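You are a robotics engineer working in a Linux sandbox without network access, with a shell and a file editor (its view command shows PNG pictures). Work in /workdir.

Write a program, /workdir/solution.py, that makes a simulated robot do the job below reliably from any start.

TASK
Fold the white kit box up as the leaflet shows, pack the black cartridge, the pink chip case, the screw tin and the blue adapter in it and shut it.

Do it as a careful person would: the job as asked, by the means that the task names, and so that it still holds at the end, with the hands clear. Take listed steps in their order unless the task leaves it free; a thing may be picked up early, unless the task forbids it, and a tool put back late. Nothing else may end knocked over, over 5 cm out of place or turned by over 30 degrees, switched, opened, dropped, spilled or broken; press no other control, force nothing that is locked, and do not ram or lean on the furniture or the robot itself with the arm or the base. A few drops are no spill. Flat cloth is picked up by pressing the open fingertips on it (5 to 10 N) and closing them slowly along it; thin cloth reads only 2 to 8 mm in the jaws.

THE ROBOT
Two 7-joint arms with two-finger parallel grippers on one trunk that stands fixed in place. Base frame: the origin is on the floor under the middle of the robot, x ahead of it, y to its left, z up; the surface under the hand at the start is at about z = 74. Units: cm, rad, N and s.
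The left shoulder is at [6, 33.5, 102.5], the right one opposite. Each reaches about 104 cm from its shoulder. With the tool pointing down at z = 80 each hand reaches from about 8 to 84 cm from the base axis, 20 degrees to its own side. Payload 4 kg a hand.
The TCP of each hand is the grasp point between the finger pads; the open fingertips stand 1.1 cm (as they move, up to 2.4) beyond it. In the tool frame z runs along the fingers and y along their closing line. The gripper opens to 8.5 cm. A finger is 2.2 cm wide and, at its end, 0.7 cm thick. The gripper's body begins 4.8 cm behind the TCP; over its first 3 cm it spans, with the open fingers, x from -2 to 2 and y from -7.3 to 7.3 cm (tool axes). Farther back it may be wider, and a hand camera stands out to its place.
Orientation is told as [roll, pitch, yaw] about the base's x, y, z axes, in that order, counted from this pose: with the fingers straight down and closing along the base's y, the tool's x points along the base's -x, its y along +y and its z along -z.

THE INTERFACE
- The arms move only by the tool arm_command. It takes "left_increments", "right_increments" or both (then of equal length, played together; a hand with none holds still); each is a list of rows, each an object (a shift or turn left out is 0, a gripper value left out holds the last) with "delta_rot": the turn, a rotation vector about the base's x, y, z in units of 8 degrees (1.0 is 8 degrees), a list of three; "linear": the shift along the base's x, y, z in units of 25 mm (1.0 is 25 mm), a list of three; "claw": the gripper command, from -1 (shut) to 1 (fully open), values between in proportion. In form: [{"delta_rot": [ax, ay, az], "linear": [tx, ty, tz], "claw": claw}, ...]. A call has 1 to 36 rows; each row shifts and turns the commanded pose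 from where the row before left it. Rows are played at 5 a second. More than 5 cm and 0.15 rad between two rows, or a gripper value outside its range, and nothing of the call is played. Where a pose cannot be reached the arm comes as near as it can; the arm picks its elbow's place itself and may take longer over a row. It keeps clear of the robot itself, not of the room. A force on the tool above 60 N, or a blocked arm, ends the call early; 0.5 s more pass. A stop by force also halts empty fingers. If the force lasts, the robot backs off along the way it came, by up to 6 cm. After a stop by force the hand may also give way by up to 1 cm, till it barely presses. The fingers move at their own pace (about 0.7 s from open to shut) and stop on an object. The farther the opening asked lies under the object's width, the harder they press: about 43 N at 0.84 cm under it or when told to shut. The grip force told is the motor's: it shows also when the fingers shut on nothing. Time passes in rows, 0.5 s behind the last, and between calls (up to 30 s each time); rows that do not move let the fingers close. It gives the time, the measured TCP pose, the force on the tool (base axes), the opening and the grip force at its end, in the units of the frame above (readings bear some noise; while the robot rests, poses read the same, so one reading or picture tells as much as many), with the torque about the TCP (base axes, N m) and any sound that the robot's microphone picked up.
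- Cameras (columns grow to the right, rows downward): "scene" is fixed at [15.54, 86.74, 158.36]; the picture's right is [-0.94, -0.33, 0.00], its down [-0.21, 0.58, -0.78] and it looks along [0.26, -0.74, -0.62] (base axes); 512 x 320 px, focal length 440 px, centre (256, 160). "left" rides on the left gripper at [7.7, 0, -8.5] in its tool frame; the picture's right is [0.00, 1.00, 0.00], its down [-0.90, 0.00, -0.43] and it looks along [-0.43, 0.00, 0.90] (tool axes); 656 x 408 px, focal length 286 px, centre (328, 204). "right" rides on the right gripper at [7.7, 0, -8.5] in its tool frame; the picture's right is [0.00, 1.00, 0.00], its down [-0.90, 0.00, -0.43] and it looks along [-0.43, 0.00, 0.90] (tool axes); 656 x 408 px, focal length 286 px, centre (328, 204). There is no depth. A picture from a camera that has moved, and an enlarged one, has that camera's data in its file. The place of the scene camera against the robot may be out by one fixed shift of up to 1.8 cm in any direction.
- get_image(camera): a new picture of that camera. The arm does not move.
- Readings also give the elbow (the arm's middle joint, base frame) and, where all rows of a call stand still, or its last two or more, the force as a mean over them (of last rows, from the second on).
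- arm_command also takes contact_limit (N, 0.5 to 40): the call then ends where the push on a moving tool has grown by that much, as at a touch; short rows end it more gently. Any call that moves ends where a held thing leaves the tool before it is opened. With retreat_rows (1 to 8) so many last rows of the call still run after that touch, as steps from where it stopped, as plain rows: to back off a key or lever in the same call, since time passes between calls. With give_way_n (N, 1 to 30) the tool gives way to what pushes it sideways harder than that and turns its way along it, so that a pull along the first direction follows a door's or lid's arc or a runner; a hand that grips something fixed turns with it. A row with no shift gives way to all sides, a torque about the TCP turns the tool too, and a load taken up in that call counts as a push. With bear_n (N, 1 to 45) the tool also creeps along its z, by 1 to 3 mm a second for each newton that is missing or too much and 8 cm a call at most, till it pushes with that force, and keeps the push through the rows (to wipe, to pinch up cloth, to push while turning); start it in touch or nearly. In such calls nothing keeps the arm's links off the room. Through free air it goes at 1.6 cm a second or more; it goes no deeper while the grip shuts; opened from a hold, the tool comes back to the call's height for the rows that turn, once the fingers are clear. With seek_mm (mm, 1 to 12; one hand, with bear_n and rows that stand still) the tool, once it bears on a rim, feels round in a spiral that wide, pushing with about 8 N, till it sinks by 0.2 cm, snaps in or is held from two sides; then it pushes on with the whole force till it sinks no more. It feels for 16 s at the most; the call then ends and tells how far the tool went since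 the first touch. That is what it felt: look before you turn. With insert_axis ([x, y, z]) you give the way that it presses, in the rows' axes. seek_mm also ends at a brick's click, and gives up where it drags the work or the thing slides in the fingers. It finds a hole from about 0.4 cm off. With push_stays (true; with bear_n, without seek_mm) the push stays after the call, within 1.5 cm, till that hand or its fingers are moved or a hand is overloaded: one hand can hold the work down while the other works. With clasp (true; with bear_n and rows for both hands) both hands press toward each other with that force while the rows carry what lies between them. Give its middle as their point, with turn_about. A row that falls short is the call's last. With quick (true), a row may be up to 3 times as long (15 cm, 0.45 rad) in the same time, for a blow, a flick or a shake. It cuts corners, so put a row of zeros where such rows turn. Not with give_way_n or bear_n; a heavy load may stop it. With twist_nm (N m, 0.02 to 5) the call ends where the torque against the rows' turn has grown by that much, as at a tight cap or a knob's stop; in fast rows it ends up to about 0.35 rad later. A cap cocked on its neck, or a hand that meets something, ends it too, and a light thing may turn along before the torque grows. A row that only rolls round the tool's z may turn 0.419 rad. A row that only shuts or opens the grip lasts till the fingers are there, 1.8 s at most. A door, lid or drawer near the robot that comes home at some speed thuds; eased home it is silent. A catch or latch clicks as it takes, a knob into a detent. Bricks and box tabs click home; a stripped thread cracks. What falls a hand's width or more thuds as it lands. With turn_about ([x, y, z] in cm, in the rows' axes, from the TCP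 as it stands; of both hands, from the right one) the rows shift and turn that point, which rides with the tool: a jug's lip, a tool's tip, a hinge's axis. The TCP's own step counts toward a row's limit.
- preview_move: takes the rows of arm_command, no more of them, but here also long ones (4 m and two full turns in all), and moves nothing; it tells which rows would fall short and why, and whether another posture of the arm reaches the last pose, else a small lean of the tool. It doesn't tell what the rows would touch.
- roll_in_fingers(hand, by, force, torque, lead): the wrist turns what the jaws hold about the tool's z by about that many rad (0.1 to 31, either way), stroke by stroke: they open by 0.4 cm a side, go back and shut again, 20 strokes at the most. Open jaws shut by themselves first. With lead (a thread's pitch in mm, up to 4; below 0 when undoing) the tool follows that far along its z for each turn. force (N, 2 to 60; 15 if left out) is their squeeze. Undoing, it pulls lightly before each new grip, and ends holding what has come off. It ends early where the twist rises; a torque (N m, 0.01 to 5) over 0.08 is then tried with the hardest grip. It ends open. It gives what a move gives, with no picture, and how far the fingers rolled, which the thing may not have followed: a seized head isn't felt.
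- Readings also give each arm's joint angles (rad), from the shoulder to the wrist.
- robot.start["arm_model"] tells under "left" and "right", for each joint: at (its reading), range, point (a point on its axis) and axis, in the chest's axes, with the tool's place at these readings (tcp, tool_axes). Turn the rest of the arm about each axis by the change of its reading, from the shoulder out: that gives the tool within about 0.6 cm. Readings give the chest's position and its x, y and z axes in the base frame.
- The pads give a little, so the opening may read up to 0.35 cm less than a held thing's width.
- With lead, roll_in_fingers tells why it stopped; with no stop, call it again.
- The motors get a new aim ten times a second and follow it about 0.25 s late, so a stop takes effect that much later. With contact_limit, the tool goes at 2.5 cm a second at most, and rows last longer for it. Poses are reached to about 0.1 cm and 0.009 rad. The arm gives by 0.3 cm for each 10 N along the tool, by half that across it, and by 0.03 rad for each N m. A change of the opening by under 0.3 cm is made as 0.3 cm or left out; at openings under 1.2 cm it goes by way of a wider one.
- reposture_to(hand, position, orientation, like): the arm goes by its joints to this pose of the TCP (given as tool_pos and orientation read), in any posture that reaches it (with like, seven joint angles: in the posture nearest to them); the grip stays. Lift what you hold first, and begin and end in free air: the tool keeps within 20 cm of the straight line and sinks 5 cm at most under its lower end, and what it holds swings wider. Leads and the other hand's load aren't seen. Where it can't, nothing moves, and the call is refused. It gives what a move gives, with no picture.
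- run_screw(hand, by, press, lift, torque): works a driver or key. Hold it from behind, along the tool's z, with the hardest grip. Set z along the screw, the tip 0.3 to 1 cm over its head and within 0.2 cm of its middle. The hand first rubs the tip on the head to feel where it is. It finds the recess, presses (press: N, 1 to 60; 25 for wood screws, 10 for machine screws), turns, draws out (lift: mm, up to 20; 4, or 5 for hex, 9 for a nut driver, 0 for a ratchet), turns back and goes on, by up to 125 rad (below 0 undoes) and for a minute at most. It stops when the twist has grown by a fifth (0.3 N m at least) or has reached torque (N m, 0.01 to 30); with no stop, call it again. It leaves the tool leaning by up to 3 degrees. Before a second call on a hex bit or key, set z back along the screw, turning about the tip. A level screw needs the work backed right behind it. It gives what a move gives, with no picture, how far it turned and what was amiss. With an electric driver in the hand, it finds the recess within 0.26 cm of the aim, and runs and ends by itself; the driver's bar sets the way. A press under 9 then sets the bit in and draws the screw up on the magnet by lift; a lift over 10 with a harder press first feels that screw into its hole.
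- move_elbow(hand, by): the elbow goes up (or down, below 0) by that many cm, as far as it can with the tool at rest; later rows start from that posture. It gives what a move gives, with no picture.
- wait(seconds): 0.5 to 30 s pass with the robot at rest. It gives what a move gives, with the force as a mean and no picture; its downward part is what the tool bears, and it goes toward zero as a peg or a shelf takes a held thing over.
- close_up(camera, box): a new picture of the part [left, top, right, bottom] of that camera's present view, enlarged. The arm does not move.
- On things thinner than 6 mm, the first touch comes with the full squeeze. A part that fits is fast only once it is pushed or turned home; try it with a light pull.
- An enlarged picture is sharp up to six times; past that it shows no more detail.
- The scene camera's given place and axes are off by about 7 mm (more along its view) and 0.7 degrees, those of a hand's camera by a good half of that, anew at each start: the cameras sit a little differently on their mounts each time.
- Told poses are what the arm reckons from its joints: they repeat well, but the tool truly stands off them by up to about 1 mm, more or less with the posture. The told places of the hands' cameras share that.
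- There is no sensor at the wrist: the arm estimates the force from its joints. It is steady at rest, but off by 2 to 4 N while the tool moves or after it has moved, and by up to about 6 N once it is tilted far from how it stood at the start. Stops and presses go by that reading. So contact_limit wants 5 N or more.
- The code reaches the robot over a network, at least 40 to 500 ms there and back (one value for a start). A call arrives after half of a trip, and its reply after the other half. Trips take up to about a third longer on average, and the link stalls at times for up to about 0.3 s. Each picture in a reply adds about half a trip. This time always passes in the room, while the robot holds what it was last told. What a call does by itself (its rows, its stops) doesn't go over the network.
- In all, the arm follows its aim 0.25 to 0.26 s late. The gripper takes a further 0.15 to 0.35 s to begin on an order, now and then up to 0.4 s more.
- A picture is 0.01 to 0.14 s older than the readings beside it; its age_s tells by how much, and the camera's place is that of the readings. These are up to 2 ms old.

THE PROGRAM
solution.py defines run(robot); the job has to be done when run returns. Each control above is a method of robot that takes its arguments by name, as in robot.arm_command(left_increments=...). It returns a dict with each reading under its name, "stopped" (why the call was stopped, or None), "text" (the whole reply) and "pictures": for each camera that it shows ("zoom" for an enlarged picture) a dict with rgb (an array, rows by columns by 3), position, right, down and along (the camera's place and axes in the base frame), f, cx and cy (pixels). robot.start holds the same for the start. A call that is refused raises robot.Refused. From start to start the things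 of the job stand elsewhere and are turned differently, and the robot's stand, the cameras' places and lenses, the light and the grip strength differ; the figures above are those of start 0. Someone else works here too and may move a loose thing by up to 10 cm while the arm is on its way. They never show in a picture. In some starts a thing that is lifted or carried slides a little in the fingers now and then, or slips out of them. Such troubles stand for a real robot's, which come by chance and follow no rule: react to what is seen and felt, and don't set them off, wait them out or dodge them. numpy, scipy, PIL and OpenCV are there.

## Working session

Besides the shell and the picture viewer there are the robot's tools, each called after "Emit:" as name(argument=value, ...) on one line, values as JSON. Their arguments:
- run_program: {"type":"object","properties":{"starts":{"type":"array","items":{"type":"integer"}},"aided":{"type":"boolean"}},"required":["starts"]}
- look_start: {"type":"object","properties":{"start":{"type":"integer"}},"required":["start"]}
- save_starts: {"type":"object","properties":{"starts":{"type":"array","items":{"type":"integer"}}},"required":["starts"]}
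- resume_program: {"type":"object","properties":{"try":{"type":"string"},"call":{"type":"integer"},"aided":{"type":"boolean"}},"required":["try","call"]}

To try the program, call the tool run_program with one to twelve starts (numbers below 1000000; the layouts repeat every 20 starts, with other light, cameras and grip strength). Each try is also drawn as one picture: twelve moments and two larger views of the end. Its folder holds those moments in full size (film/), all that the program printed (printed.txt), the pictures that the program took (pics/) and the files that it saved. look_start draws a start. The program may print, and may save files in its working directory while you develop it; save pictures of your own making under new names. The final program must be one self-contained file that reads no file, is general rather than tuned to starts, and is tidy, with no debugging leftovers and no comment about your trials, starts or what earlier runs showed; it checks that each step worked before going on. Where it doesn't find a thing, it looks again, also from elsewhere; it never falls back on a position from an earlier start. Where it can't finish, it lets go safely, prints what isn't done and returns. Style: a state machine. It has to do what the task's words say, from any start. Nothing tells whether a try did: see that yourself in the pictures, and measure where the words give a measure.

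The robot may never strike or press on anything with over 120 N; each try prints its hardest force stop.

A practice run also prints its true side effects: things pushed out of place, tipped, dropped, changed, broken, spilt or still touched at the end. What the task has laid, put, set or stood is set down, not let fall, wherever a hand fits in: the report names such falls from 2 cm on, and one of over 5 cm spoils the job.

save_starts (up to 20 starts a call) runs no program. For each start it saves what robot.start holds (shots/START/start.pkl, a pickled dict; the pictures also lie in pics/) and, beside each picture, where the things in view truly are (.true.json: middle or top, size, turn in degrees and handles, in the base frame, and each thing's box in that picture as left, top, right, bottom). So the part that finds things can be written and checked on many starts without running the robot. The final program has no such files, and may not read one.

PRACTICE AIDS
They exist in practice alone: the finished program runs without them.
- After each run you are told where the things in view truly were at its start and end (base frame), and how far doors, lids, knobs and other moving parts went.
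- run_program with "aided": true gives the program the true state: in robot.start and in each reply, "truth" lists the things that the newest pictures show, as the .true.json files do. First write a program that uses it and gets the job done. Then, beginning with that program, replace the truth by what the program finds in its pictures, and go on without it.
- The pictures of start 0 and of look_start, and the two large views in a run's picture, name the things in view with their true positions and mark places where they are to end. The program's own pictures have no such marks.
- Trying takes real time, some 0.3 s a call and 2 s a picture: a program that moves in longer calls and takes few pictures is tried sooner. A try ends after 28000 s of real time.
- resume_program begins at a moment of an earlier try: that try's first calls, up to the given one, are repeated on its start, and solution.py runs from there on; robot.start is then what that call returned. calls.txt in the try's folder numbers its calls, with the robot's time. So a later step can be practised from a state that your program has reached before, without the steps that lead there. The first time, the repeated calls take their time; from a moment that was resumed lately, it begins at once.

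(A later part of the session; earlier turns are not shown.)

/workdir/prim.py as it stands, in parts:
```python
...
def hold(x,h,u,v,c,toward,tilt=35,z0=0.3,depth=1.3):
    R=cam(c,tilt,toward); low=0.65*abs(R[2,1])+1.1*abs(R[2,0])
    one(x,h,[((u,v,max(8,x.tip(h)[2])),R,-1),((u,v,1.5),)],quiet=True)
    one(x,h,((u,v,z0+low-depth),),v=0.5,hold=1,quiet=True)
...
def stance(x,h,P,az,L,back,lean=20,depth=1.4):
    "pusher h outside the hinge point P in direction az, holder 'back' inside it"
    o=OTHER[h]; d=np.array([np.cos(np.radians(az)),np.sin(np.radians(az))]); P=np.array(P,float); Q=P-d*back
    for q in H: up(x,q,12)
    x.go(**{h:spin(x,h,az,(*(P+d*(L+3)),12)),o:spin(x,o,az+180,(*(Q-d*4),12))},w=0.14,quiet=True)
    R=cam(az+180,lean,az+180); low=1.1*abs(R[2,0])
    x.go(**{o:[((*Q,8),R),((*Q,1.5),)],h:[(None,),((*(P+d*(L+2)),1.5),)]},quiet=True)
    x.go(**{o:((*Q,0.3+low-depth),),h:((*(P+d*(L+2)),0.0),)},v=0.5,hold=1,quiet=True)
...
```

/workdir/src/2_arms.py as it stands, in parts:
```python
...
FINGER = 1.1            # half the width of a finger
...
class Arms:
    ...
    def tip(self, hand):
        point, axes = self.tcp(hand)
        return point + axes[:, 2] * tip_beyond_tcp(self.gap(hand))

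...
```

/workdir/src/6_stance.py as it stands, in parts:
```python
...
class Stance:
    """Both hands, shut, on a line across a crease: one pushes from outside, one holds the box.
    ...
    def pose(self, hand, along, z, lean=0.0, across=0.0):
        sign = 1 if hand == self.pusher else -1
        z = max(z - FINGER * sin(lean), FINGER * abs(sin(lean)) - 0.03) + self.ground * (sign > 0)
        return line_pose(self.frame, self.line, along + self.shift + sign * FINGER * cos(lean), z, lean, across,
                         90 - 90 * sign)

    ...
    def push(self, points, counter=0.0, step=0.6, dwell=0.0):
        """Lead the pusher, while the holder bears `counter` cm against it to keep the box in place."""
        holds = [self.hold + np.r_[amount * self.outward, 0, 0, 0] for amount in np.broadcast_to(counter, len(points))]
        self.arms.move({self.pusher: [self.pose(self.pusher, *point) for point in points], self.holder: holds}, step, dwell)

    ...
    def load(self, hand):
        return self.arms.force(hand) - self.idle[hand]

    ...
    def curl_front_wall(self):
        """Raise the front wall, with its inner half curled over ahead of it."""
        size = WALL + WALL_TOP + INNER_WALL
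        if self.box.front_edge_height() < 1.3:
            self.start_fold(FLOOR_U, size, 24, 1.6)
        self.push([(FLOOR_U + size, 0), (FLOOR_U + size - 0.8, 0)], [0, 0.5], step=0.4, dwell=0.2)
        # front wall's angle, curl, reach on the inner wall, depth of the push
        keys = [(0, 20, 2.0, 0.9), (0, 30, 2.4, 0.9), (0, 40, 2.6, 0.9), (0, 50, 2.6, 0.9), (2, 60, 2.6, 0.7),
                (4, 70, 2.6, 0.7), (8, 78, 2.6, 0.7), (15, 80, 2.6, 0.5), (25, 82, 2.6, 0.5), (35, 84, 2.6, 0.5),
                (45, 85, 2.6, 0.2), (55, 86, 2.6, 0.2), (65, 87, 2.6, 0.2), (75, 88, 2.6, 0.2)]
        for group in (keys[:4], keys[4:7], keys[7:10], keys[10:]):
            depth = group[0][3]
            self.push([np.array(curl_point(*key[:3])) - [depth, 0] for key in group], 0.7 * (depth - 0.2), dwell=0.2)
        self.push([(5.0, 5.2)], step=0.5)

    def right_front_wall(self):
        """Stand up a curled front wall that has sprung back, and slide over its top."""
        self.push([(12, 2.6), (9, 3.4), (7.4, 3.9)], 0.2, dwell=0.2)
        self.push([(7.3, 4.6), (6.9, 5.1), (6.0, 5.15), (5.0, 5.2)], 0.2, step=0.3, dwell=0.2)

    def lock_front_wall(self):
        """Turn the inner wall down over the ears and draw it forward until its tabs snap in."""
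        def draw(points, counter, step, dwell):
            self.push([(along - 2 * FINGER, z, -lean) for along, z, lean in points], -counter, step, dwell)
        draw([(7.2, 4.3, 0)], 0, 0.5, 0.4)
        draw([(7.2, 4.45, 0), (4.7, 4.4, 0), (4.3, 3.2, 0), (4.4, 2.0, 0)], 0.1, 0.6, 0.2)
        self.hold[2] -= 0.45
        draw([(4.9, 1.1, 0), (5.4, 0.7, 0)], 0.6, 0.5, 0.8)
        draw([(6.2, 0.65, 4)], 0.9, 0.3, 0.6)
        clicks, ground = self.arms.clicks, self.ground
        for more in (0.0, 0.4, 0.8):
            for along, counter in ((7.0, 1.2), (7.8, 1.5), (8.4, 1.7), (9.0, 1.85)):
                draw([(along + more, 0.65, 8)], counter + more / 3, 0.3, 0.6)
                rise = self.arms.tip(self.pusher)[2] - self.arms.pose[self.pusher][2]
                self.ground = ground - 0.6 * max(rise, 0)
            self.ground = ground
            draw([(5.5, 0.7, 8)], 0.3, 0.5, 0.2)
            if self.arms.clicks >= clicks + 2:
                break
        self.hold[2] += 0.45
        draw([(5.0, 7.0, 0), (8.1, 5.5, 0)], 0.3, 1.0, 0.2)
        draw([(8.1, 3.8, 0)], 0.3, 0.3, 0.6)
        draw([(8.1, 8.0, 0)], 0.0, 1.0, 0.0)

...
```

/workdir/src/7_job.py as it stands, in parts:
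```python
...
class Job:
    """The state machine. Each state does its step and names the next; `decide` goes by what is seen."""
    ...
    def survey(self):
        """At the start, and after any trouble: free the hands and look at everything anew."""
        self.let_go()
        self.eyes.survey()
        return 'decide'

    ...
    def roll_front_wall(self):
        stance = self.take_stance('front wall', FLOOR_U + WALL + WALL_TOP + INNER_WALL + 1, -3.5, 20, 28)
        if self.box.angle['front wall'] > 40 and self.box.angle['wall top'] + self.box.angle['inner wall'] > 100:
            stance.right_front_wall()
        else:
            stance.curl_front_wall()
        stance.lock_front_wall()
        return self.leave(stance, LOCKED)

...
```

```bash
cd /workdir && for s in 28 37 33 39; do echo "-- $s"; sed -n '/^== roll the front wall/,/^== [sf]/p' runs/053_start$s/log.txt | cut -c1-150 | sed -n '8,32p' | sed -E 's/ (SL|SR|fl|fr)=[0-9]+//g'; done
```

```text
-- 28
   ~look #106 0.2s q0.58 box(54.1 -8.3 -14.0) sight 
#107 L[-17.5 -0.1 0.01|-6 1 2] R[4.8 0.2 0.57|-3 -4 29] 
#108 L[-17.4 -0.1 -0.01|-16 1 4] R[4.9 0.2 0.57|6 1 24]  box(54.3 -8.3 0.1 y-14)
#109 L[-16.0 -0.1 3.76|-8 1 3] R[5.0 0.2 0.55|6 1 24]  F=5 T=26 I=15
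#110 L[-18.8 0.0 -0.03|1 -1 1] R[5.0 0.2 0.56|-4 -2 27]  F=-0 T=8 I=-1
#111 L[-17.3 0.0 -0.00|-6 1 3] R[5.0 0.3 0.56|1 -0 25] 
#112 L[-15.8 -0.1 2.58|-9 0 4] R[5.0 0.2 0.56|1 0 25]  T=36 I=14
#113 L[-13.0 -0.0 3.97|-3 -1 2] R[5.0 0.3 0.56|-1 -0 26]  F=10 T=65 I=12
#114 L[-10.6 -0.0 5.74|-3 1 1] R[5.0 0.3 0.56|-2 -2 26]  F=38 I=9
#115 L[-6.5 0.0 5.91|-1 0 4] R[5.0 0.3 0.56|-4 -2 27]  F=77 T=68
#116 L[-6.0 0.0 5.68|-0 1 7] R[5.0 0.3 0.56|-4 -2 27]  F=81
#117 L[-5.8 0.0 4.88|2 -0 6] R[5.0 0.3 0.56|-4 -2 27]  T=83 I=12
#118 L[-3.1 -0.0 2.53|4 -1 7] R[5.0 0.3 0.57|-6 -2 28]  F=91 T=98 I=33
#119 L[-3.7 0.0 1.31|7 -0 8] R[5.0 0.3 0.60|-14 -5 36]  I=56
#120 L[-4.0 0.1 1.27|14 -2 2] R[5.1 0.3 0.58|-17 -6 38]  F=88 T=97 I=61
#121 L[-4.1 0.2 1.42|24 -4 1] R[5.4 0.5 0.59|-18 -3 36]  I=63
#122 L[-4.4 0.4 1.65|28 0 9] R[5.7 0.6 0.60|-17 -4 34]  T=94 I=66
#123 L[-4.5 0.4 1.66|34 -1 12] R[5.8 0.7 0.60|-18 -2 34] 
#124 L[-4.8 0.4 1.69|37 -0 16] R[5.9 0.8 0.61|-19 -1 34]  T=86 I=77
#125 L[-4.3 0.0 0.89|3 2 2] R[5.9 0.8 0.56|3 4 28]  I=73
#126 L[-5.1 0.2 1.21|18 -0 1] R[5.8 0.8 0.58|-12 1 32]  T=78 I=91
#127 L[-5.6 0.2 1.22|20 -0 4] R[5.8 0.8 0.59|-18 -0 33]  T=70 I=106 box(53.9 -7.9 0.1 y-14)
#128 L[-5.9 0.2 1.13|25 1 2] R[5.9 0.8 0.58|-18 -0 33]  T=73
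#129 L[-6.1 0.3 1.14|32 1 2] R[6.0 0.8 0.59|-19 2 34]  T=75
#130 L[-4.4 -0.0 0.84|0 1 -0] R[5.9 0.8 0.53|4 7 27]  T=80 I=99
-- 37
   ~look #96 0.2s q0.64 box(44.9 -3.0 14.8) sight 
#97 L[4.7 -0.3 0.57|1 4 24] R[-17.6 -0.1 0.02|-11 -1 4] 
#98 L[4.9 -0.3 0.54|9 0 20] R[-17.3 -0.1 0.02|-21 -1 8]  box(45.2 -3.0 0.1 y14)
#99 L[5.0 -0.4 0.54|8 0 21] R[-15.7 -0.2 3.74|-8 -3 4]  F=4 T=30 I=15
#100 L[4.9 -0.4 0.57|-1 3 24] R[-18.6 -0.1 0.02|-1 0 -1]  F=0 T=10 I=2
#101 L[5.0 -0.4 0.57|4 2 22] R[-17.1 -0.1 0.03|-6 0 1] 
#102 L[5.0 -0.4 0.57|4 2 22] R[-15.6 -0.1 2.51|-8 0 4]  T=37 I=16
#103 L[4.9 -0.4 0.57|3 2 23] R[-12.8 -0.1 4.01|-3 -1 0]  F=11 T=63
#104 L[5.0 -0.4 0.57|2 2 23] R[-10.4 -0.2 5.73|-4 -1 1]  F=39 T=65 I=12
#105 L[5.0 -0.4 0.57|-1 3 24] R[-6.3 -0.1 5.88|-2 -1 4]  F=78
#106 L[4.9 -0.4 0.57|-1 3 24] R[-5.8 -0.2 5.57|-2 -2 6]  F=83 T=67
#107 L[4.9 -0.4 0.57|-1 3 24] R[-5.8 -0.1 4.68|0 -0 6]  F=79 T=86 I=14
#108 L[5.0 -0.4 0.57|-2 3 24] R[-2.8 -0.1 2.36|1 -1 7]  F=91 T=98 I=33
#109 L[5.0 -0.4 0.57|-10 6 33] R[-3.6 -0.1 1.20|5 -1 8]  I=56
#110 L[5.0 -0.4 0.59|-14 7 35] R[-3.9 -0.1 1.17|14 -0 2]  F=88 T=97 I=61
#111 L[4.9 -0.4 0.60|-18 7 36] R[-4.0 -0.1 1.26|23 1 -0]  I=63
#112 L[5.2 -0.6 0.60|-18 4 35] R[-4.5 -0.2 1.41|26 -1 7]  T=82 I=83
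#113 L[5.4 -0.7 0.57|-17 4 36] R[-4.7 -0.2 1.42|30 -2 11]  T=78 I=89
#114 L[5.4 -0.7 0.60|-19 3 35] R[-5.1 -0.2 1.42|34 -2 15]  T=71 I=103
#115 L[5.4 -0.8 0.55|-1 -1 29] R[-4.2 -0.1 0.89|0 0 -1]  I=108
#116 L[5.4 -0.8 0.57|-12 1 32] R[-5.4 -0.1 0.98|10 0 -0] 
#117 L[5.4 -0.8 0.58|-16 3 34] R[-5.5 -0.2 0.97|21 0 -0] 
#118 L[5.4 -0.8 0.59|-19 3 35] R[-5.5 -0.3 0.98|29 0 0] 
#119 L[5.5 -0.9 0.58|-19 1 34] R[-6.0 -0.3 0.99|29 -2 1]  box(44.6 -3.5 0.1 y14)
#120 L[5.5 -0.9 0.56|2 -5 27] R[-4.2 -0.2 0.83|-1 0 -0]  T=76 I=102
-- 33
   ~look #97 0.2s q0.49 box(49.9 -6.5 -8.5) sight 
#98 L[-18.0 0.7 -0.07|-10 -0 2] R[4.2 0.2 0.52|-0 -5 28]  box(49.6 -6.2 0.1 y-10)
#99 L[-17.8 0.6 -0.06|-20 0 4] R[4.4 0.3 0.52|7 -3 24] 
#100 L[-16.3 0.6 3.74|-9 -1 1] R[4.4 0.3 0.52|8 -2 23]  F=4 T=30 I=15
#101 L[-19.2 0.7 -0.06|-0 1 1] R[4.4 0.3 0.53|-3 -4 27]  F=0 T=11 I=-0
#102 L[-17.7 0.7 -0.03|-8 -1 1] R[4.4 0.3 0.52|3 -3 25] 
#103 L[-16.1 0.6 2.50|-10 -0 4] R[4.4 0.3 0.52|3 -3 25]  T=38 I=14
#104 L[-13.4 0.5 3.95|-3 -1 1] R[4.4 0.3 0.52|2 -3 26]  F=10 T=64
#105 L[-11.0 0.5 5.67|-6 0 1] R[4.4 0.3 0.53|0 -3 26]  F=37 T=67 I=10
#106 L[-7.0 0.5 5.83|-3 1 4] R[4.4 0.3 0.53|-3 -4 27]  F=75 T=70
#107 L[-6.4 0.5 5.53|-2 1 8] R[4.4 0.3 0.53|-3 -4 27]  F=80 T=72
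#108 L[-6.3 0.5 4.62|-0 0 7] R[4.4 0.3 0.53|-3 -3 27]  F=78 T=88 I=12
#109 L[-4.6 0.4 4.56|-3 -0 3] R[4.4 0.3 0.53|-4 -3 27]  F=91 T=82 I=6   ! ['left hand out of reach, approached as far as the arm can: row 
!!  the left hand could not reach its pose
== survey None #109 t=251
== roll the front wall None #137 t=337
#138 L[4.7 -0.2 11.91|-1 1 0|j7 -38] R[-18.5 0.1 11.77|1 -0 1|j7 104] 
   ~look #140 0.4s q0.72 box(46.7 -4.0 -1.7) sight bl,bl,
#141 L[4.7 -0.1 5.34|-1 -0 0] R[-18.7 0.0 5.04|1 -1 -0] 
#142 L[4.7 -0.1 1.32|-0 -0 2] R[-18.6 -0.0 0.99|-0 1 2] 
#143 L[4.7 -0.1 0.49|-7 5 23] R[-18.6 -0.1 -0.05|-0 -1 8] 
   ~look #145 0.2s q0.41 box(46.7 -4.0 -1.6) sight 
#146 L[4.8 -0.2 0.47|-1 5 27] R[-16.9 -0.0 -0.04|-1 1 1] 
#147 L[4.8 -0.2 0.47|-1 5 27] R[-15.2 0.0 2.43|0 -0 -0] 
#148 L[4.8 -0.2 0.47|-3 5 28] R[-12.9 0.0 3.88|-0 1 0] 
-- 39
   ~look #107 0.3s q0.36 box(41.7 -12.6 5.1) sight 
#108 L[-17.6 -0.1 -0.00|-12 0 3] R[4.8 -0.1 0.59|-0 -5 27] 
#109 L[-17.5 -0.1 -0.00|-21 1 5] R[4.9 -0.1 0.57|8 -4 24] 
#110 L[-15.6 -0.0 3.61|-8 2 4] R[5.1 -0.1 0.57|9 -4 23]  T=37 I=15 box(42.0 -12.6 0.1 y5)
#111 L[-18.4 -0.1 -0.03|-1 0 3] R[5.1 -0.1 0.58|-2 -5 26]  T=16 I=2
#112 L[-17.0 -0.0 -0.00|-10 0 5] R[5.1 -0.1 0.57|5 -4 25] 
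#113 L[-15.2 -0.1 2.35|-8 -0 2] R[5.1 -0.0 0.57|5 -3 25]  F=2 T=42 I=14
#114 L[-12.6 -0.1 3.80|-4 -2 -0] R[5.1 -0.1 0.58|3 -4 26]  F=13 T=64
#115 L[-10.2 -0.1 5.51|-4 -0 2] R[5.1 -0.1 0.58|0 -4 26]  F=42 T=66 I=11
#116 L[-6.1 -0.1 5.72|-3 0 5] R[5.1 -0.0 0.58|-2 -5 27]  F=86 T=62
#117 L[-5.5 -0.1 5.43|-1 0 7] R[5.1 -0.0 0.58|-2 -5 26]  F=91
#118 L[-5.3 -0.1 4.96|-1 3 13] R[5.1 -0.0 0.58|-2 -5 26]  T=66 I=18
#119 L[-2.6 -0.1 2.15|0 -1 4] R[5.1 -0.1 0.59|-4 -5 27]  T=98 I=34
#120 L[-3.5 -0.1 0.86|4 -1 5] R[5.1 -0.1 0.59|-13 -6 38]  I=56
#121 L[-3.7 -0.1 0.87|10 -2 4] R[5.2 -0.0 0.59|-17 -6 39]  F=88 I=61
#122 L[-3.8 -0.0 0.96|17 -3 -0] R[5.2 -0.0 0.60|-20 -6 40]  T=96
#123 L[-4.4 -0.0 1.19|20 -2 4] R[5.5 0.1 0.59|-21 -5 40]  T=82 I=84
#124 L[-4.6 -0.0 1.17|24 -2 7] R[5.8 0.1 0.60|-20 -5 38]  T=77 I=92
#125 L[-5.3 -0.0 1.10|23 0 8] R[5.9 0.1 0.60|-20 -4 38]  T=75 I=106
#126 L[-4.0 -0.1 0.73|-0 0 -0] R[5.9 0.1 0.54|3 -2 31]  T=80 I=99   ! ['heard: click, click']
#127 L[-3.9 -0.1 2.52|0 -1 -0] R[5.9 0.1 0.55|4 -2 29]    ! ['left hand out of reach, approached as far as the arm can: row 3 (row 3: the arm would me
!!  the left hand could not reach its pose
== survey None #127 t=292
== roll the front wall None #156 t=369
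#157 L[4.5 -0.0 11.98|1 -0 1|j7 -48] R[-18.5 0.1 11.75|-1 -2 -1|j7 80] 
```

```bash
cd /workdir && cat > v/fw.py <<'E'
import sys,glob,pickle,numpy as np
# front wall history: F,T,I after each arm call in the first 'roll the front wall'
for d in sorted(sum([glob.glob('/workdir/runs/'+g) for g in sys.argv[1:]],[])):
    try: L=pickle.load(open(d+'/log.pkl','rb'))
    except Exception: continue
    T={}; o=[]; seen=False
    for e in L:
        for t in e.get('truth') or []: T[t['name'].replace('white kit box ','')]=t
        if e.get('state')=='roll the front wall' and e['what']=='arm_command':
            seen=True
            v=tuple(int(round(T[k]['now'])) if k in T else -99 for k in ('front wall','wall top','inner wall'))
            c='*'*sum(l.count('click') for l in e['text'].splitlines() if l.startswith('heard'))
            if (not o or np.abs(np.subtract(v,o[-1][0])).max()>5 or c) and max(v)>3: o.append((v,c))
        elif seen and e.get('state') not in (None,'roll the front wall'): break
    print(d.split('/')[-1],' '.join('%d/%d/%d'%v+c for v,c in o[:17]))
E
python3 v/fw.py '046_*' '051_*' '052_*' '053_*'
```

```text
046_start1 4/27/15 0/9/0 0/31/14 8/69/12 35/72/9 75/72/9 78/89/12 91/99/33 90/98/56 88/94/65 88/86/77 89/76/93 90/70/106 52/53/62
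046_start12 2/34/15 0/13/0 0/44/13 10/68/12 40/70/9 81/67/8 85/83/11 91/98/33 90/98/56 88/96/62 88/83/82 89/75/95 90/74/107 89/80/98** 91/86/93
046_start14 10/17/14 0/22/16 3/36/31
046_start3 6/24/15 0/7/0 0/30/15 9/66/14 36/70/11 76/70/10 78/88/13 91/98/34 90/98/56 88/84/80 90/70/107 89/80/99**
046_start4 4/29/15 0/10/0 0/38/14 8/68/12 36/72/10 77/72/8 79/91/10 91/98/34 90/98/56 88/94/65 89/75/95 90/74/106 89/81/98**
046_start5 6/26/15 0/8/0 0/30/15 8/66/15 35/71/12 74/71/11 77/90/13 91/98/34 90/98/56 88/93/66 88/78/90 90/70/109 89/80/98** 91/86/93
046_start8 6/24/15 0/8/0 0/34/15 8/66/14 35/70/11 76/70/10 77/87/13 91/98/32 90/98/57 88/95/64 89/76/93 90/72/108 89/81/98**
046_start9 
051_start1 5/24/15 0/8/0 0/28/15 7/65/15 35/69/12 74/71/11 80/71/12 78/89/13 91/98/36 90/98/56 88/92/67 88/82/84 89/75/94 90/70/108 89/81/98** 89/87/92
051_start10 4/28/15 0/10/0 0/38/14 10/65/12 38/68/9 77/69/8 80/88/11 91/98/33 90/98/56 88/95/64 88/81/86 89/74/96 90/76/104 89/80/98** 91/86/92
051_start11 3/31/15 0/12/2 0/41/16 11/64/15 40/67/12 80/66/11 84/84/12 91/98/35 90/98/57 88/88/74 88/81/86 89/70/104 90/76/104 89/80/99** 91/86/93
051_start14 4/28/15 0/10/2 0/39/17 9/64/16 38/67/13 78/66/12 79/83/16 91/98/32 90/98/56 88/95/63 88/90/72 88/77/91 90/70/106 90/76/103 91/83/96**
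051_start5 5/26/15 0/8/0 0/29/14 7/68/13 34/72/10 73/74/9 75/93/11 91/99/35 90/98/57 88/89/72 88/79/88 89/73/99 88/72/92 89/70/105 90/76/104 90/82/99** 91/88/90
051_start7 2/31/15 0/12/0 0/40/14 10/66/12 38/70/9 80/68/8 82/86/11 91/98/34 90/98/56 88/95/63 88/82/84 89/75/96 90/77/104 89/80/98** 91/86/93
051_start8 6/22/14 0/6/0 0/25/15 7/65/13 34/70/10 74/72/10 76/91/12 91/99/36 90/98/57 88/95/64 88/80/86 89/74/96 90/76/104 89/81/98**
051_start9 7/20/14 0/5/0 0/24/15 9/52/27 36/57/25 75/61/23 78/78/24 91/98/37 90/98/57 88/85/79 89/75/95 90/70/107 90/77/103 89/80/99** 91/86/93
052_start20 4/29/15 0/10/0 0/42/14 10/65/13 37/69/10 78/69/8 80/87/11 91/98/33 90/98/56 88/95/63 88/79/88 89/73/99 89/81/98**
052_start22 2/32/15 0/12/2 0/39/15 11/63/14 40/65/12 80/64/11 83/82/14 91/98/33 90/98/56 88/96/63 88/83/81 88/79/88 89/73/99 88/74/89 90/70/108 90/79/100 90/80/100**
053_start26 0/20/38 0/7/17 3/19/40 13/24/60 45/24/61 87/22/57 92/25/64 91/18/93 91/27/105 89/39/111 90/51/119 91/58/122 88/48/109 91/57/122 88/45/104 91/54/123 84/40/94
053_start28 5/26/15 0/8/-1 0/36/14 10/65/12 38/66/9 77/68/9 80/83/12 91/98/33 90/98/56 88/96/63 88/86/77 89/78/91 90/70/106 89/80/99 90/81/99**
053_start33 4/30/15 0/11/0 0/38/14 10/64/12 37/67/10 75/70/9 78/88/12 91/82/6
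053_start35 6/24/15 0/7/-1 0/27/15 9/64/13 36/68/11 74/71/10 76/92/11 91/98/38 90/98/57 88/86/77 88/79/88 89/74/96 90/77/103 89/81/98** 91/87/92
053_start36 4/28/15 0/9/0 0/32/14 9/65/12 35/70/9 75/71/9 77/90/12 91/98/36 90/98/57 88/95/63 88/81/86 89/73/98 89/81/98**
053_start37 4/30/15 0/10/2 0/37/16 11/63/15 39/65/12 78/66/12 79/86/14 91/98/33 90/98/56 88/96/63 88/82/83 88/78/89 89/71/103 90/71/109 90/76/102 91/91/88**
053_start38 6/24/14 0/7/0 0/27/14 9/65/12 36/67/10 73/72/9 75/92/12 91/99/36 90/98/57 88/95/64 88/86/78 88/85/71 89/77/91 90/70/108 90/76/104 89/80/99** 91/87/92
053_start39 0/37/15 0/16/2 2/42/14 13/64/14 42/66/11 86/62/10 92/66/18 91/98/34 90/98/56 88/96/62 88/82/84 89/77/92 90/75/106 89/80/99**
```

```bash
cd /workdir && cat > v/res.py <<'E'
"""res.py RUN CALL [more.py]: build a dev solution that resumes after CALL with the Eyes' state of the next look"""
import sys,pickle,subprocess,os,numpy as np
run,call=sys.argv[1],int(sys.argv[2])
L=pickle.load(open(f'/workdir/runs/{run}/log.pkl','rb'))
e=[e for e in L if e['what'].startswith('eyes.') and e['call']>=call][0]
f=lambda d:{k:np.round(v,4).tolist() for k,v in d.items()}
src=f'''
_init = Job.__init__
def _resumed(self, robot):
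    _init(self, robot)
    self.box.pose = np.array({np.round(e['pose'],3).tolist()}); self.box.angle = {f(e['angle'])}
    self.parts.update({{k: np.array(v) for k, v in {f(e['parts'])}.items()}})
    for h, m in {f(e['mounts'])}.items(): self.eyes.mounts[h][:] = m
    self.eyes.wood.update({f(e['wood'])})
    t = self.eyes.table; t.front = {[x for x in L if x['what']=='eyes.look'][0]['pose'][0]-19:.1f}; t.taken = lambda p: np.zeros(p.shape[:-1], bool)
    first = [globals().get('FIRST', 'decide')]
    self.states['survey'] = lambda: first.pop() if first and first[0] != 'survey' else self.survey()
Job.__init__ = _resumed
'''
if len(sys.argv)>3: src+=open(sys.argv[3]).read()
open('/tmp/extra.py','w').write(src); subprocess.run(['/workdir/build','dev','/tmp/extra.py'],env=dict(os.environ,V='0'))
E
python3 - <<'E'
p='/workdir/src/6_stance.py'; s=open(p).read()
old=s[s.index("        clicks, ground = self.arms.clicks, self.ground"):s.index("        self.hold[2] += 0.45")]
new='''        clicks, ground = self.arms.clicks, self.ground
        for more in (0.0, 0.4, 0.6, 0.8):
            for along, counter in ((7.0, 1.2), (7.8, 1.5), (8.4, 1.7), (9.0, 1.85)):
                draw([(along + more, 0.65, 8)], counter + more / 3, 0.3, 0.6)
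                rise = self.arms.tip(self.pusher)[2] - self.arms.pose[self.pusher][2]
                self.ground = ground - 0.6 * max(rise, 0)
            if more:
                self.ground = ground - 1.0
                draw([(9.0 + more, 0.65, 8)], 1.85 + more / 3, 0.2, 0.6)
            self.ground = ground
            draw([(5.5, 0.7, 8)], 0.3, 0.5, 0.2)
            if self.arms.clicks >= clicks + 2:
                break
'''
open('/tmp/new.txt','w').write(new)
E
cat > /tmp/more.py <<'E'
STOP = lambda job, name: name not in ('decide', 'survey', 'roll the front wall') or job.tried['roll the front wall'] > 1
def lock(self):
    def draw(points, counter, step, dwell):
        self.push([(along - 2 * FINGER, z, -lean) for along, z, lean in points], -counter, step, dwell)
    draw([(7.2, 4.3, 0)], 0, 0.5, 0.4)
    draw([(7.2, 4.45, 0), (4.7, 4.4, 0), (4.3, 3.2, 0), (4.4, 2.0, 0)], 0.1, 0.6, 0.2)
    self.hold[2] -= 0.45
    draw([(4.9, 1.1, 0), (5.4, 0.7, 0)], 0.6, 0.5, 0.8)
    draw([(6.2, 0.65, 4)], 0.9, 0.3, 0.6)
    clicks, ground = self.arms.clicks, self.ground
    for more in (0.0, 0.4, 0.8):
        if more:
            draw([(5.5, 1.7, 8), (6.2, 1.7, 8)], 0.6, 0.5, 0.2)
            draw([(8.2 + more, 1.7, 8)], 1.6, 0.3, 0.4)
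            for z in (1.3, 0.9, 0.5, 0.2):
                draw([(8.6 + more, z, 8)], 1.85, 0.2, 0.4)
        else:
          for along, counter in ((7.0, 1.2), (7.8, 1.5), (8.4, 1.7), (9.0, 1.85)):
            draw([(along + more, 0.65, 8)], counter + more / 3, 0.3, 0.6)
            rise = self.arms.tip(self.pusher)[2] - self.arms.pose[self.pusher][2]
            self.ground = ground - 0.6 * max(rise, 0)
        self.ground = ground
        draw([(5.5, 0.7, 8)], 0.3, 0.5, 0.2)
        if self.arms.clicks >= clicks + 2:
            break
    self.hold[2] += 0.45
    draw([(5.0, 7.0, 0), (8.1, 5.5, 0)], 0.3, 1.0, 0.2)
    draw([(8.1, 3.8, 0)], 0.3, 0.3, 0.6)
    draw([(8.1, 8.0, 0)], 0.0, 1.0, 0.0)
Stance.lock_front_wall = lock
E
python3 v/res.py 053_start26 87 /tmp/more.py
```

```text
(no output)
```

Emit:
resume_program(try="053_start26", call=87, aided=true)

```text
start 26: the program ran to its end; ended at 277 s after 49 calls; force stops 0; side effects: none; picture: runs/054_start26/film.png
truly, at the start (base frame, cm): white kit box middle [41.1, 6.1, 74.2], turned 16.0 degrees; black cartridge middle [61.6, 12.4, 74.9], turned 52.0 degrees; white kit box inside top [41.1, 6.3, 74.3], turned 16.0 degrees; pink chip case middle [57.3, 26.7, 75.0], turned 61.0 degrees; screw tin middle [68.5, -22.0, 75.0], turned -26.0 degrees; blue adapter middle [51.4, -30.3, 74.8], turned 10.0 degrees; white kit box inner wall middle [45.1, -7.9, 74.2], turned to 0.0 degrees (shut 90.0, open 0.0); white kit box wall top middle [44.4, -5.5, 74.2], turned to 0.0 degrees (shut 90.0, open 0.0); white kit box front wall middle [43.7, -3.1, 74.2], turned to -0.0 degrees (shut 90.0, open 0.0); white kit box right front ear middle [54.2, -0.4, 74.2], turned to -0.0 degrees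 (shut 90.0, open 0.0); white kit box back wall middle [38.5, 15.3, 74.2], turned to -0.1 degrees (shut 90.0, open 0.0); white kit box right back ear middle [48.9, 18.2, 74.2], turned to 0.0 degrees (shut 90.0, open 0.0); white kit box lid middle [36.1, 24.0, 74.1], turned to 0.1 degrees (shut 90.0, open 0.0); white kit box right side middle [51.5, 9.0, 74.2], turned to -0.0 degrees (shut 90.0, open 0.0); white kit box right lid wing middle [45.4, 27.0, 74.1], turned to 0.0 degrees (shut 90.0, open 0.0); white kit box left front ear middle [33.4, -6.3, 74.2], turned to -0.0 degrees (shut 90.0, open 0.0)
truly, at the end (base frame, cm): white kit box middle [41.8, 5.5, 74.1], turned 15.0 degrees; black cartridge middle [61.6, 12.4, 74.9], turned 52.0 degrees; white kit box inside top [41.7, 5.6, 74.3], turned 15.0 degrees; pink chip case middle [57.3, 26.7, 75.0], turned 61.0 degrees; screw tin middle [68.5, -22.0, 75.0], turned -26.0 degrees; white kit box inner wall middle [44.1, -3.1, 78.8], turned to 72.6 degrees (shut 90.0, open 0.0); white kit box wall top middle [44.5, -4.8, 77.4], turned to 34.1 degrees (shut 90.0, open 0.0); white kit box right back ear middle [46.2, 14.3, 76.6], turned to 83.2 degrees (shut 90.0, open 0.0); white kit box left back ear middle [33.5, 11.0, 76.6], turned to 79.7 degrees (shut 90.0, open 0.0); white kit box back wall middle [39.3, 14.7, 74.2], turned to 0.3 degrees (shut 90.0, open 0.0); white kit box front wall middle [44.1, -3.2, 75.6], turned to 42.9 degrees (shut 90.0, open 0.0); white kit box right side middle [50.4, 7.8, 76.3], turned to 81.5 degrees (shut 90.0, open 0.0); white kit box left side middle [33.1, 3.1, 76.3], turned to 82.0 degrees (shut 90.0, open 0.0); white kit box right front ear middle [49.8, 0.0, 76.7], turned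 to 83.5 degrees (shut 90.0, open 0.0); white kit box left front ear middle [37.6, -3.4, 76.6], turned to 80.7 degrees (shut 90.0, open 0.0); white kit box lid middle [36.9, 23.4, 74.2], turned to -0.4 degrees (shut 90.0, open 0.0)
truly, parts that move: white kit box inner wall turns from 90 (shut) to 0 (open) degrees: 0 at the start, 0 to 122.3 on the way, 72.6 at the end; white kit box wall top turns from 90 (shut) to 0 (open) degrees: 0 at the start, 0 to 60.9 on the way, 34.1 at the end; white kit box front wall turns from 90 (shut) to 0 (open) degrees: -0 at the start, -0.1 to 91.3 on the way, 42.9 at the end; white kit box right front ear turns from 90 (shut) to 0 (open) degrees: -0 at the start, -16.7 to 150.3 on the way, 83.5 at the end; white kit box back wall turns from 90 (shut) to 0 (open) degrees: -0.1 at the start, -0.1 to 1 on the way, 0.3 at the end; white kit box right back ear turns from 90 (shut) to 0 (open) degrees: 0 at the start, -16.7 to 150 on the way, 83.2 at the end; white kit box lid turns from 90 (shut) to 0 (open) degrees: 0.1 at the start, -0.4 to 0.1 on the way, -0.4 at the end; white kit box right side turns from 90 (shut) to 0 (open) degrees: -0 at the start, -0 to 142.1 on the way, 81.5 at the end
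calls 49 clock 276.5
```

```bash
cd /workdir && cut -c1-150 runs/054_start26/log.txt | sed -n '10,60p' | sed -E 's/ (fl|fr)=[0-9]+//g'
```

```text
#10 L[4.5 0.0 0.55|11 1 34] R[-17.7 0.0 -0.02|-9 -0 3] 
#11 L[4.5 0.0 0.54|17 0 36] R[-17.6 0.0 -0.01|-19 1 5] 
#12 L[4.5 0.0 0.54|17 1 36] R[-15.9 0.0 3.71|-6 -1 3]  T=22 I=36
#13 L[4.5 0.0 0.57|5 1 30] R[-18.8 0.0 -0.02|0 -2 1]  T=7 I=15
#14 L[4.5 0.0 0.55|13 -0 34] R[-17.4 0.1 0.01|-7 -0 2] 
#15 L[4.5 0.0 0.55|12 -0 34] R[-15.6 0.1 2.44|-5 -0 1]  F=3 T=21 I=37
#16 L[4.5 0.0 0.55|11 1 34] R[-13.2 0.1 3.88|-5 -0 1]  F=13 T=27 I=56
#17 L[4.5 0.0 0.55|8 0 32] R[-10.6 0.1 5.70|-2 0 3]  F=44
#18 L[4.5 0.0 0.57|4 0 31] R[-6.5 0.1 5.78|-1 -0 3]  F=86 I=52
#19 L[4.5 0.0 0.57|4 0 31] R[-6.1 0.1 5.45|-1 1 4]  F=90 I=56
#20 L[4.5 0.0 0.57|4 0 30] R[-5.9 0.1 5.12|2 4 14]  F=91 I=62
#21 L[4.5 0.0 0.56|3 -0 32] R[-3.2 -0.4 3.91|-3 2 33]  SL=80 SR=80 T=19 I=93
#22 L[4.5 0.0 0.57|-4 -1 39] R[-3.4 -0.5 2.52|9 -3 29]  SL=83 SR=83 T=29 I=105
#23 L[4.5 0.0 0.58|-9 -0 38] R[-4.1 -0.5 1.62|12 -5 9]  SL=85 SR=85 F=89 T=40 I=111
#24 L[4.5 0.0 0.59|-13 -0 35] R[-5.2 -0.2 0.99|9 -4 -1]  SL=87 SR=87 T=51 I=120
#25 L[4.7 0.0 0.60|-16 -0 33] R[-5.7 -0.1 0.86|13 -3 1]  F=91 T=58
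#26 L[4.9 -0.0 0.61|-17 -0 32] R[-5.7 -0.1 0.87|22 -4 -1] 
#27 L[5.1 0.0 0.59|-18 0 32] R[-5.7 -0.0 0.89|27 -4 -2] 
#28 L[5.0 0.0 0.56|8 -2 45] R[-4.3 0.2 0.83|3 -2 -1]  F=88 T=48 I=109
#29 L[5.0 0.0 0.57|3 -1 44] R[-4.9 0.2 1.78|6 -0 -1]  T=45 I=117
#30 L[5.0 0.0 0.61|-15 -1 35] R[-5.8 0.3 1.72|24 -2 -5]  F=91 T=57 I=122
#31 L[5.0 0.0 0.61|-18 -2 32] R[-5.9 0.2 1.62|28 -4 -3] 
#32 L[5.0 0.0 0.61|-18 -2 32] R[-5.9 0.2 1.61|26 -0 5]  T=58
#33 L[5.0 0.0 0.61|-18 -2 32] R[-5.9 0.2 1.60|26 0 13]  I=120
#34 L[5.0 0.0 0.61|-18 -2 32] R[-5.9 0.2 1.32|25 2 13]  T=61
#35 L[5.0 0.0 0.57|8 -1 45] R[-4.3 0.2 0.80|3 -1 1]  F=88 T=49 I=106
#36 L[4.9 -0.0 0.57|3 0 44] R[-4.9 0.2 1.78|4 -2 -2]  T=45 I=115
#37 L[4.8 0.0 0.59|-15 -1 33] R[-6.0 0.2 1.73|28 -4 -6]  F=91 T=57 I=122 box(41.7 5.8 0.2 y105 t1)
#38 L[5.0 0.0 0.61|-17 0 32] R[-6.1 0.2 1.59|30 -2 -4] 
#39 L[5.0 0.0 0.61|-17 0 32] R[-6.2 0.2 1.58|29 -1 4] 
#40 L[5.0 0.0 0.61|-17 -0 31] R[-6.2 0.2 1.57|28 2 12]  T=60 I=120
#41 L[5.0 0.0 0.61|-17 -0 31] R[-6.2 0.1 1.31|25 3 13] 
#42 L[5.0 -0.0 0.54|9 -0 45] R[-4.4 0.1 0.80|3 -3 0]  F=87 T=47 I=102
#43 L[4.9 -0.0 0.55|7 -0 34] R[-7.0 0.2 5.42|1 -0 -0]  SL=82 SR=82 F=43 T=35 I=80
#44 L[4.9 -0.0 0.56|7 -0 33] R[-6.8 0.0 4.57|2 2 16]  SL=91 SR=90 T=37 I=90
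#45 L[4.9 -0.0 0.55|10 1 35] R[-7.0 0.1 7.94|1 -1 -1]  SL=82 SR=82 T=34 I=73
#46 L[4.5 0.1 12.05|2 -1 0|j7 -90] R[-7.1 0.1 11.87|1 -2 -1|j7 -99] 
#47 L[4.6 0.0 14.97|1 -1 0|w8.53 0N|j7 -125] R[-18.7 -0.0 14.92|2 -1 0|w8.53 0N|j7 -86] 
   ~look #49 6.8s q0.63 box(41.7 5.6 105.3) SL=83/82 SR=81/82/81 F=38/43 T=92/34 sight bl,
== roll the front wall None #49 t=276
```

```bash
cd /workdir && python3 - <<'E'
p='/workdir/src/6_stance.py'; s=open(p).read()
s=s.replace('''        self.push([(5.0, 5.2)], step=0.5)
''','')
s=s.replace('''(6.0, 5.15), (5.0, 5.2)], 0.2, step=0.3, dwell=0.2)
''','''(5.9, 5.15)], 0.2, step=0.3, dwell=0.2)

    def flatten_wall_top(self):
        """Bear on the standing wall and drag its top inward, so that it is the first crease that gives."""
        self.push([(5.6, 5.2), (5.5, 4.4)], step=0.4, dwell=0.2)
        self.push([(5.0, 3.9)], 0.3, step=0.2, dwell=0.2)
        self.push([(4.2, 3.4)], 0.8, step=0.2, dwell=1.2)
''')
s=s.replace('''        draw([(7.2, 4.3, 0)], 0, 0.5, 0.4)
        draw([(7.2, 4.45, 0), (4.7, 4.4, 0)''','''        draw([(6.7, 4.4, 0), (4.7, 4.4, 0)''')
open(p,'w').write(s)
p='/workdir/src/7_job.py'; s=open(p).read()
s=s.replace('''        stance.lock_front_wall()''','''        stance.flatten_wall_top()
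        stance.lock_front_wall()''')
open(p,'w').write(s)
E
cat > /tmp/more.py <<'E'
STOP = lambda job, name: name not in ('decide', 'survey', 'roll the front wall') or job.tried['roll the front wall'] > 1
E
python3 v/res.py 053_start26 87 /tmp/more.py
```

```text
(no output)
```

Emit:
resume_program(try="053_start26", call=87, aided=true)

```text
start 26: the program ran to its end; ended at 276 s after 46 calls; force stops 0; side effects: none; picture: runs/055_start26/film.png
truly, at the start (base frame, cm): white kit box middle [41.1, 6.1, 74.2], turned 16.0 degrees; black cartridge middle [61.6, 12.4, 74.9], turned 52.0 degrees; white kit box inside top [41.1, 6.3, 74.3], turned 16.0 degrees; pink chip case middle [57.3, 26.7, 75.0], turned 61.0 degrees; screw tin middle [68.5, -22.0, 75.0], turned -26.0 degrees; blue adapter middle [51.4, -30.3, 74.8], turned 10.0 degrees; white kit box inner wall middle [45.1, -7.9, 74.2], turned to 0.0 degrees (shut 90.0, open 0.0); white kit box wall top middle [44.4, -5.5, 74.2], turned to 0.0 degrees (shut 90.0, open 0.0); white kit box front wall middle [43.7, -3.1, 74.2], turned to -0.0 degrees (shut 90.0, open 0.0); white kit box right front ear middle [54.2, -0.4, 74.2], turned to -0.0 degrees (shut 90.0, open 0.0); white kit box back wall middle [38.5, 15.3, 74.2], turned to -0.1 degrees (shut 90.0, open 0.0); white kit box right back ear middle [48.9, 18.2, 74.2], turned to 0.0 degrees (shut 90.0, open 0.0); white kit box lid middle [36.1, 24.0, 74.1], turned to 0.1 degrees (shut 90.0, open 0.0); white kit box right side middle [51.5, 9.0, 74.2], turned to -0.0 degrees (shut 90.0, open 0.0); white kit box right lid wing middle [45.4, 27.0, 74.1], turned to 0.0 degrees (shut 90.0, open 0.0); white kit box left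 front ear middle [33.4, -6.3, 74.2], turned to -0.0 degrees (shut 90.0, open 0.0)
truly, at the end (base frame, cm): white kit box middle [41.9, 4.8, 74.1], turned 15.0 degrees; black cartridge middle [61.6, 12.4, 74.9], turned 52.0 degrees; white kit box inside top [41.8, 5.0, 74.3], turned 15.0 degrees; pink chip case middle [57.3, 26.7, 75.0], turned 61.0 degrees; screw tin middle [68.5, -22.0, 75.0], turned -26.0 degrees; white kit box inner wall middle [44.1, -3.7, 78.9], turned to 72.7 degrees (shut 90.0, open 0.0); white kit box wall top middle [44.6, -5.4, 77.5], turned to 32.0 degrees (shut 90.0, open 0.0); white kit box right back ear middle [46.4, 13.6, 76.6], turned to 83.2 degrees (shut 90.0, open 0.0); white kit box left back ear middle [33.6, 10.4, 76.6], turned to 79.7 degrees (shut 90.0, open 0.0); white kit box back wall middle [39.4, 14.1, 74.2], turned to 0.2 degrees (shut 90.0, open 0.0); white kit box front wall middle [44.2, -3.9, 75.7], turned to 44.8 degrees (shut 90.0, open 0.0); white kit box right side middle [50.6, 7.1, 76.3], turned to 81.4 degrees (shut 90.0, open 0.0); white kit box left side middle [33.2, 2.5, 76.3], turned to 82.0 degrees (shut 90.0, open 0.0); white kit box right front ear middle [49.9, -0.7, 76.7], turned to 83.5 degrees (shut 90.0, open 0.0); white kit box left front ear middle [37.7, -4.1, 76.6], turned to 80.7 degrees (shut 90.0, open 0.0); white kit box lid middle [37.1, 22.8, 74.2], turned to -0.2 degrees (shut 90.0, open 0.0)
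truly, parts that move: white kit box inner wall turns from 90 (shut) to 0 (open) degrees: 0 at the start, 0 to 123.4 on the way, 72.7 at the end; white kit box wall top turns from 90 (shut) to 0 (open) degrees: 0 at the start, 0 to 58.3 on the way, 32 at the end; white kit box front wall turns from 90 (shut) to 0 (open) degrees: -0 at the start, -0.1 to 91.8 on the way, 44.8 at the end; white kit box right front ear turns from 90 (shut) to 0 (open) degrees: -0 at the start, -0 to 96.9 on the way, 83.5 at the end; white kit box back wall turns from 90 (shut) to 0 (open) degrees: -0.1 at the start, -0.1 to 2.2 on the way, 0.2 at the end; white kit box right back ear turns from 90 (shut) to 0 (open) degrees: 0 at the start, 0 to 83.3 on the way, 83.2 at the end; white kit box lid turns from 90 (shut) to 0 (open) degrees: 0.1 at the start, -0.2 to 0.1 on the way, -0.2 at the end; white kit box right side turns from 90 (shut) to 0 (open) degrees: -0 at the start, -0 to 88 on the way, 81.4 at the end
calls 46 clock 275.7
```

```bash
cd /workdir && cut -c1-150 runs/055_start26/log.txt | sed -n '16,60p' | sed -E 's/ (fl|fr)=[0-9]+//g'
```

```text
#16 L[4.5 0.1 0.55|9 1 34] R[-13.2 0.1 3.81|-4 -2 2]  F=13 T=23 I=60
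#17 L[4.5 0.1 0.55|7 1 33] R[-10.5 0.1 5.69|-3 -0 3]  F=46
#18 L[4.5 0.1 0.57|4 -0 32] R[-6.4 0.1 5.77|-0 -1 2]  F=87 T=21 I=57
#19 L[4.5 0.1 0.57|4 -0 31] R[-6.4 0.1 5.16|-1 2 14]  F=85 T=24 I=72
#20 L[4.5 0.1 0.56|6 0 32] R[-5.9 0.1 5.12|-0 4 23]  F=92 I=65
#21 L[4.5 0.0 0.53|15 -1 35] R[-5.8 0.1 5.05|-10 7 32]  T=31 I=59
#22 L[4.5 0.0 0.55|3 -1 30] R[-3.0 -0.3 3.63|-1 2 28]  SL=80 SR=80 T=20 I=96
#23 L[4.5 0.0 0.57|-4 0 37] R[-3.4 -0.4 2.21|10 -1 22]  SL=84 SR=84 F=90 T=32 I=106
#24 L[4.5 0.0 0.58|-9 -1 37] R[-4.2 -0.3 1.30|9 -6 5]  SL=85 SR=85 T=42 I=112
#25 L[4.5 0.1 0.59|-14 -1 36] R[-5.3 -0.1 0.81|7 -5 -1]  SL=87 SR=87 T=51 I=122
#26 L[4.7 0.1 0.59|-16 -1 34] R[-5.7 0.0 0.74|12 -6 -4]  T=57
#27 L[4.9 0.0 0.59|-16 -1 34] R[-5.7 0.1 0.76|20 -6 -4] 
#28 L[5.0 0.1 0.61|-17 0 33] R[-5.8 0.2 0.84|28 -4 -4] 
#29 L[5.0 0.1 0.54|9 1 44] R[-4.3 0.1 0.86|2 -1 0]  T=47 I=109
#30 L[5.0 0.1 0.58|-7 1 39] R[-5.7 0.2 0.65|11 -4 -4]  T=57 I=122
#31 L[5.0 0.1 0.62|-13 0 35] R[-5.8 0.2 0.74|20 -3 -5] 
#32 L[5.0 0.1 0.63|-16 -0 34] R[-5.8 0.3 0.82|27 -1 -5]  B=2
#33 L[5.2 0.1 0.62|-17 -0 33] R[-6.1 0.3 0.86|29 -2 -4]  T=58 box(41.7 5.7 0.3 y105 t2)
#34 L[5.2 0.1 0.53|9 -0 44] R[-4.3 0.1 0.84|3 -3 -1]  F=87 T=45 I=103 box(41.7 5.6 0.1 y105)
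#35 L[5.2 0.1 0.58|-8 -0 38] R[-6.0 0.2 0.76|11 -2 0]  F=91 T=52 I=123 box(41.7 5.6 0.4 y105 t2)
#36 L[5.2 0.1 0.60|-13 -1 35] R[-6.2 0.2 0.78|19 -2 -0]  T=57 I=122
#37 L[5.2 0.1 0.59|-17 -1 33] R[-6.2 0.3 0.80|26 -3 0] 
#38 L[5.4 0.1 0.59|-16 0 33] R[-6.6 0.3 0.78|30 -3 1]  box(41.8 5.2 0.4 y105 t2)
#39 L[5.3 0.0 0.53|10 1 45] R[-4.4 0.2 0.80|1 -3 1]  F=70 T=33 I=84 box(41.8 5.2 0.1 y105)
#40 L[5.2 0.1 0.52|8 1 32] R[-7.0 0.2 5.41|1 -1 0]  SL=82 SR=82 F=45 I=73
#41 L[5.2 0.0 0.52|7 1 32] R[-7.0 0.2 3.76|-0 -3 2] 
#42 L[5.1 0.0 0.52|11 1 34] R[-7.0 0.2 7.93|3 -1 -0] 
#43 L[4.6 0.1 12.00|1 -0 2|j7 -90] R[-7.1 0.1 12.00|-1 -1 0|j7 -99]  box(41.9 4.8 0.1 y105)
#44 L[4.7 0.1 15.00|-1 0 -0|w8.53 0N|j7 -125] R[-18.7 0.0 14.99|1 -2 0|w8.53 0N|j7 -86] 
   ~look #46 7.1s q0.59 box(41.9 4.9 104.9) SL=83/82 SR=85/81 F=14/45 T=97/32 I=31/73 sight bl,
== roll the front wall None #46 t=276
```

```bash
cd /workdir && cat > /tmp/more.py <<'E'
STOP = lambda job, name: name not in ('decide', 'survey', 'roll the front wall') or job.tried['roll the front wall'] > 1
def flat(self):
    self.push([(5.6, 5.2), (5.5, 4.4)], step=0.4, dwell=0.2)
    self.push([(5.0, 3.8)], 0.3, step=0.2, dwell=0.2)
    self.push([(4.2, 3.2)], 0.7, step=0.2, dwell=0.4)
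    self.push([(3.7, 3.1)], 1.0, step=0.2, dwell=0.4)
    self.push([(3.2, 3.1)], 1.2, step=0.2, dwell=0.4)
    self.push([(2.8, 3.0)], 1.2, step=0.2, dwell=1.0)
    self.push([(4.2, 4.0)], 0.2, step=0.3, dwell=0.2)
Stance.flatten_wall_top = flat
E
python3 v/res.py 053_start26 87 /tmp/more.py
```

```text
(no output)
```

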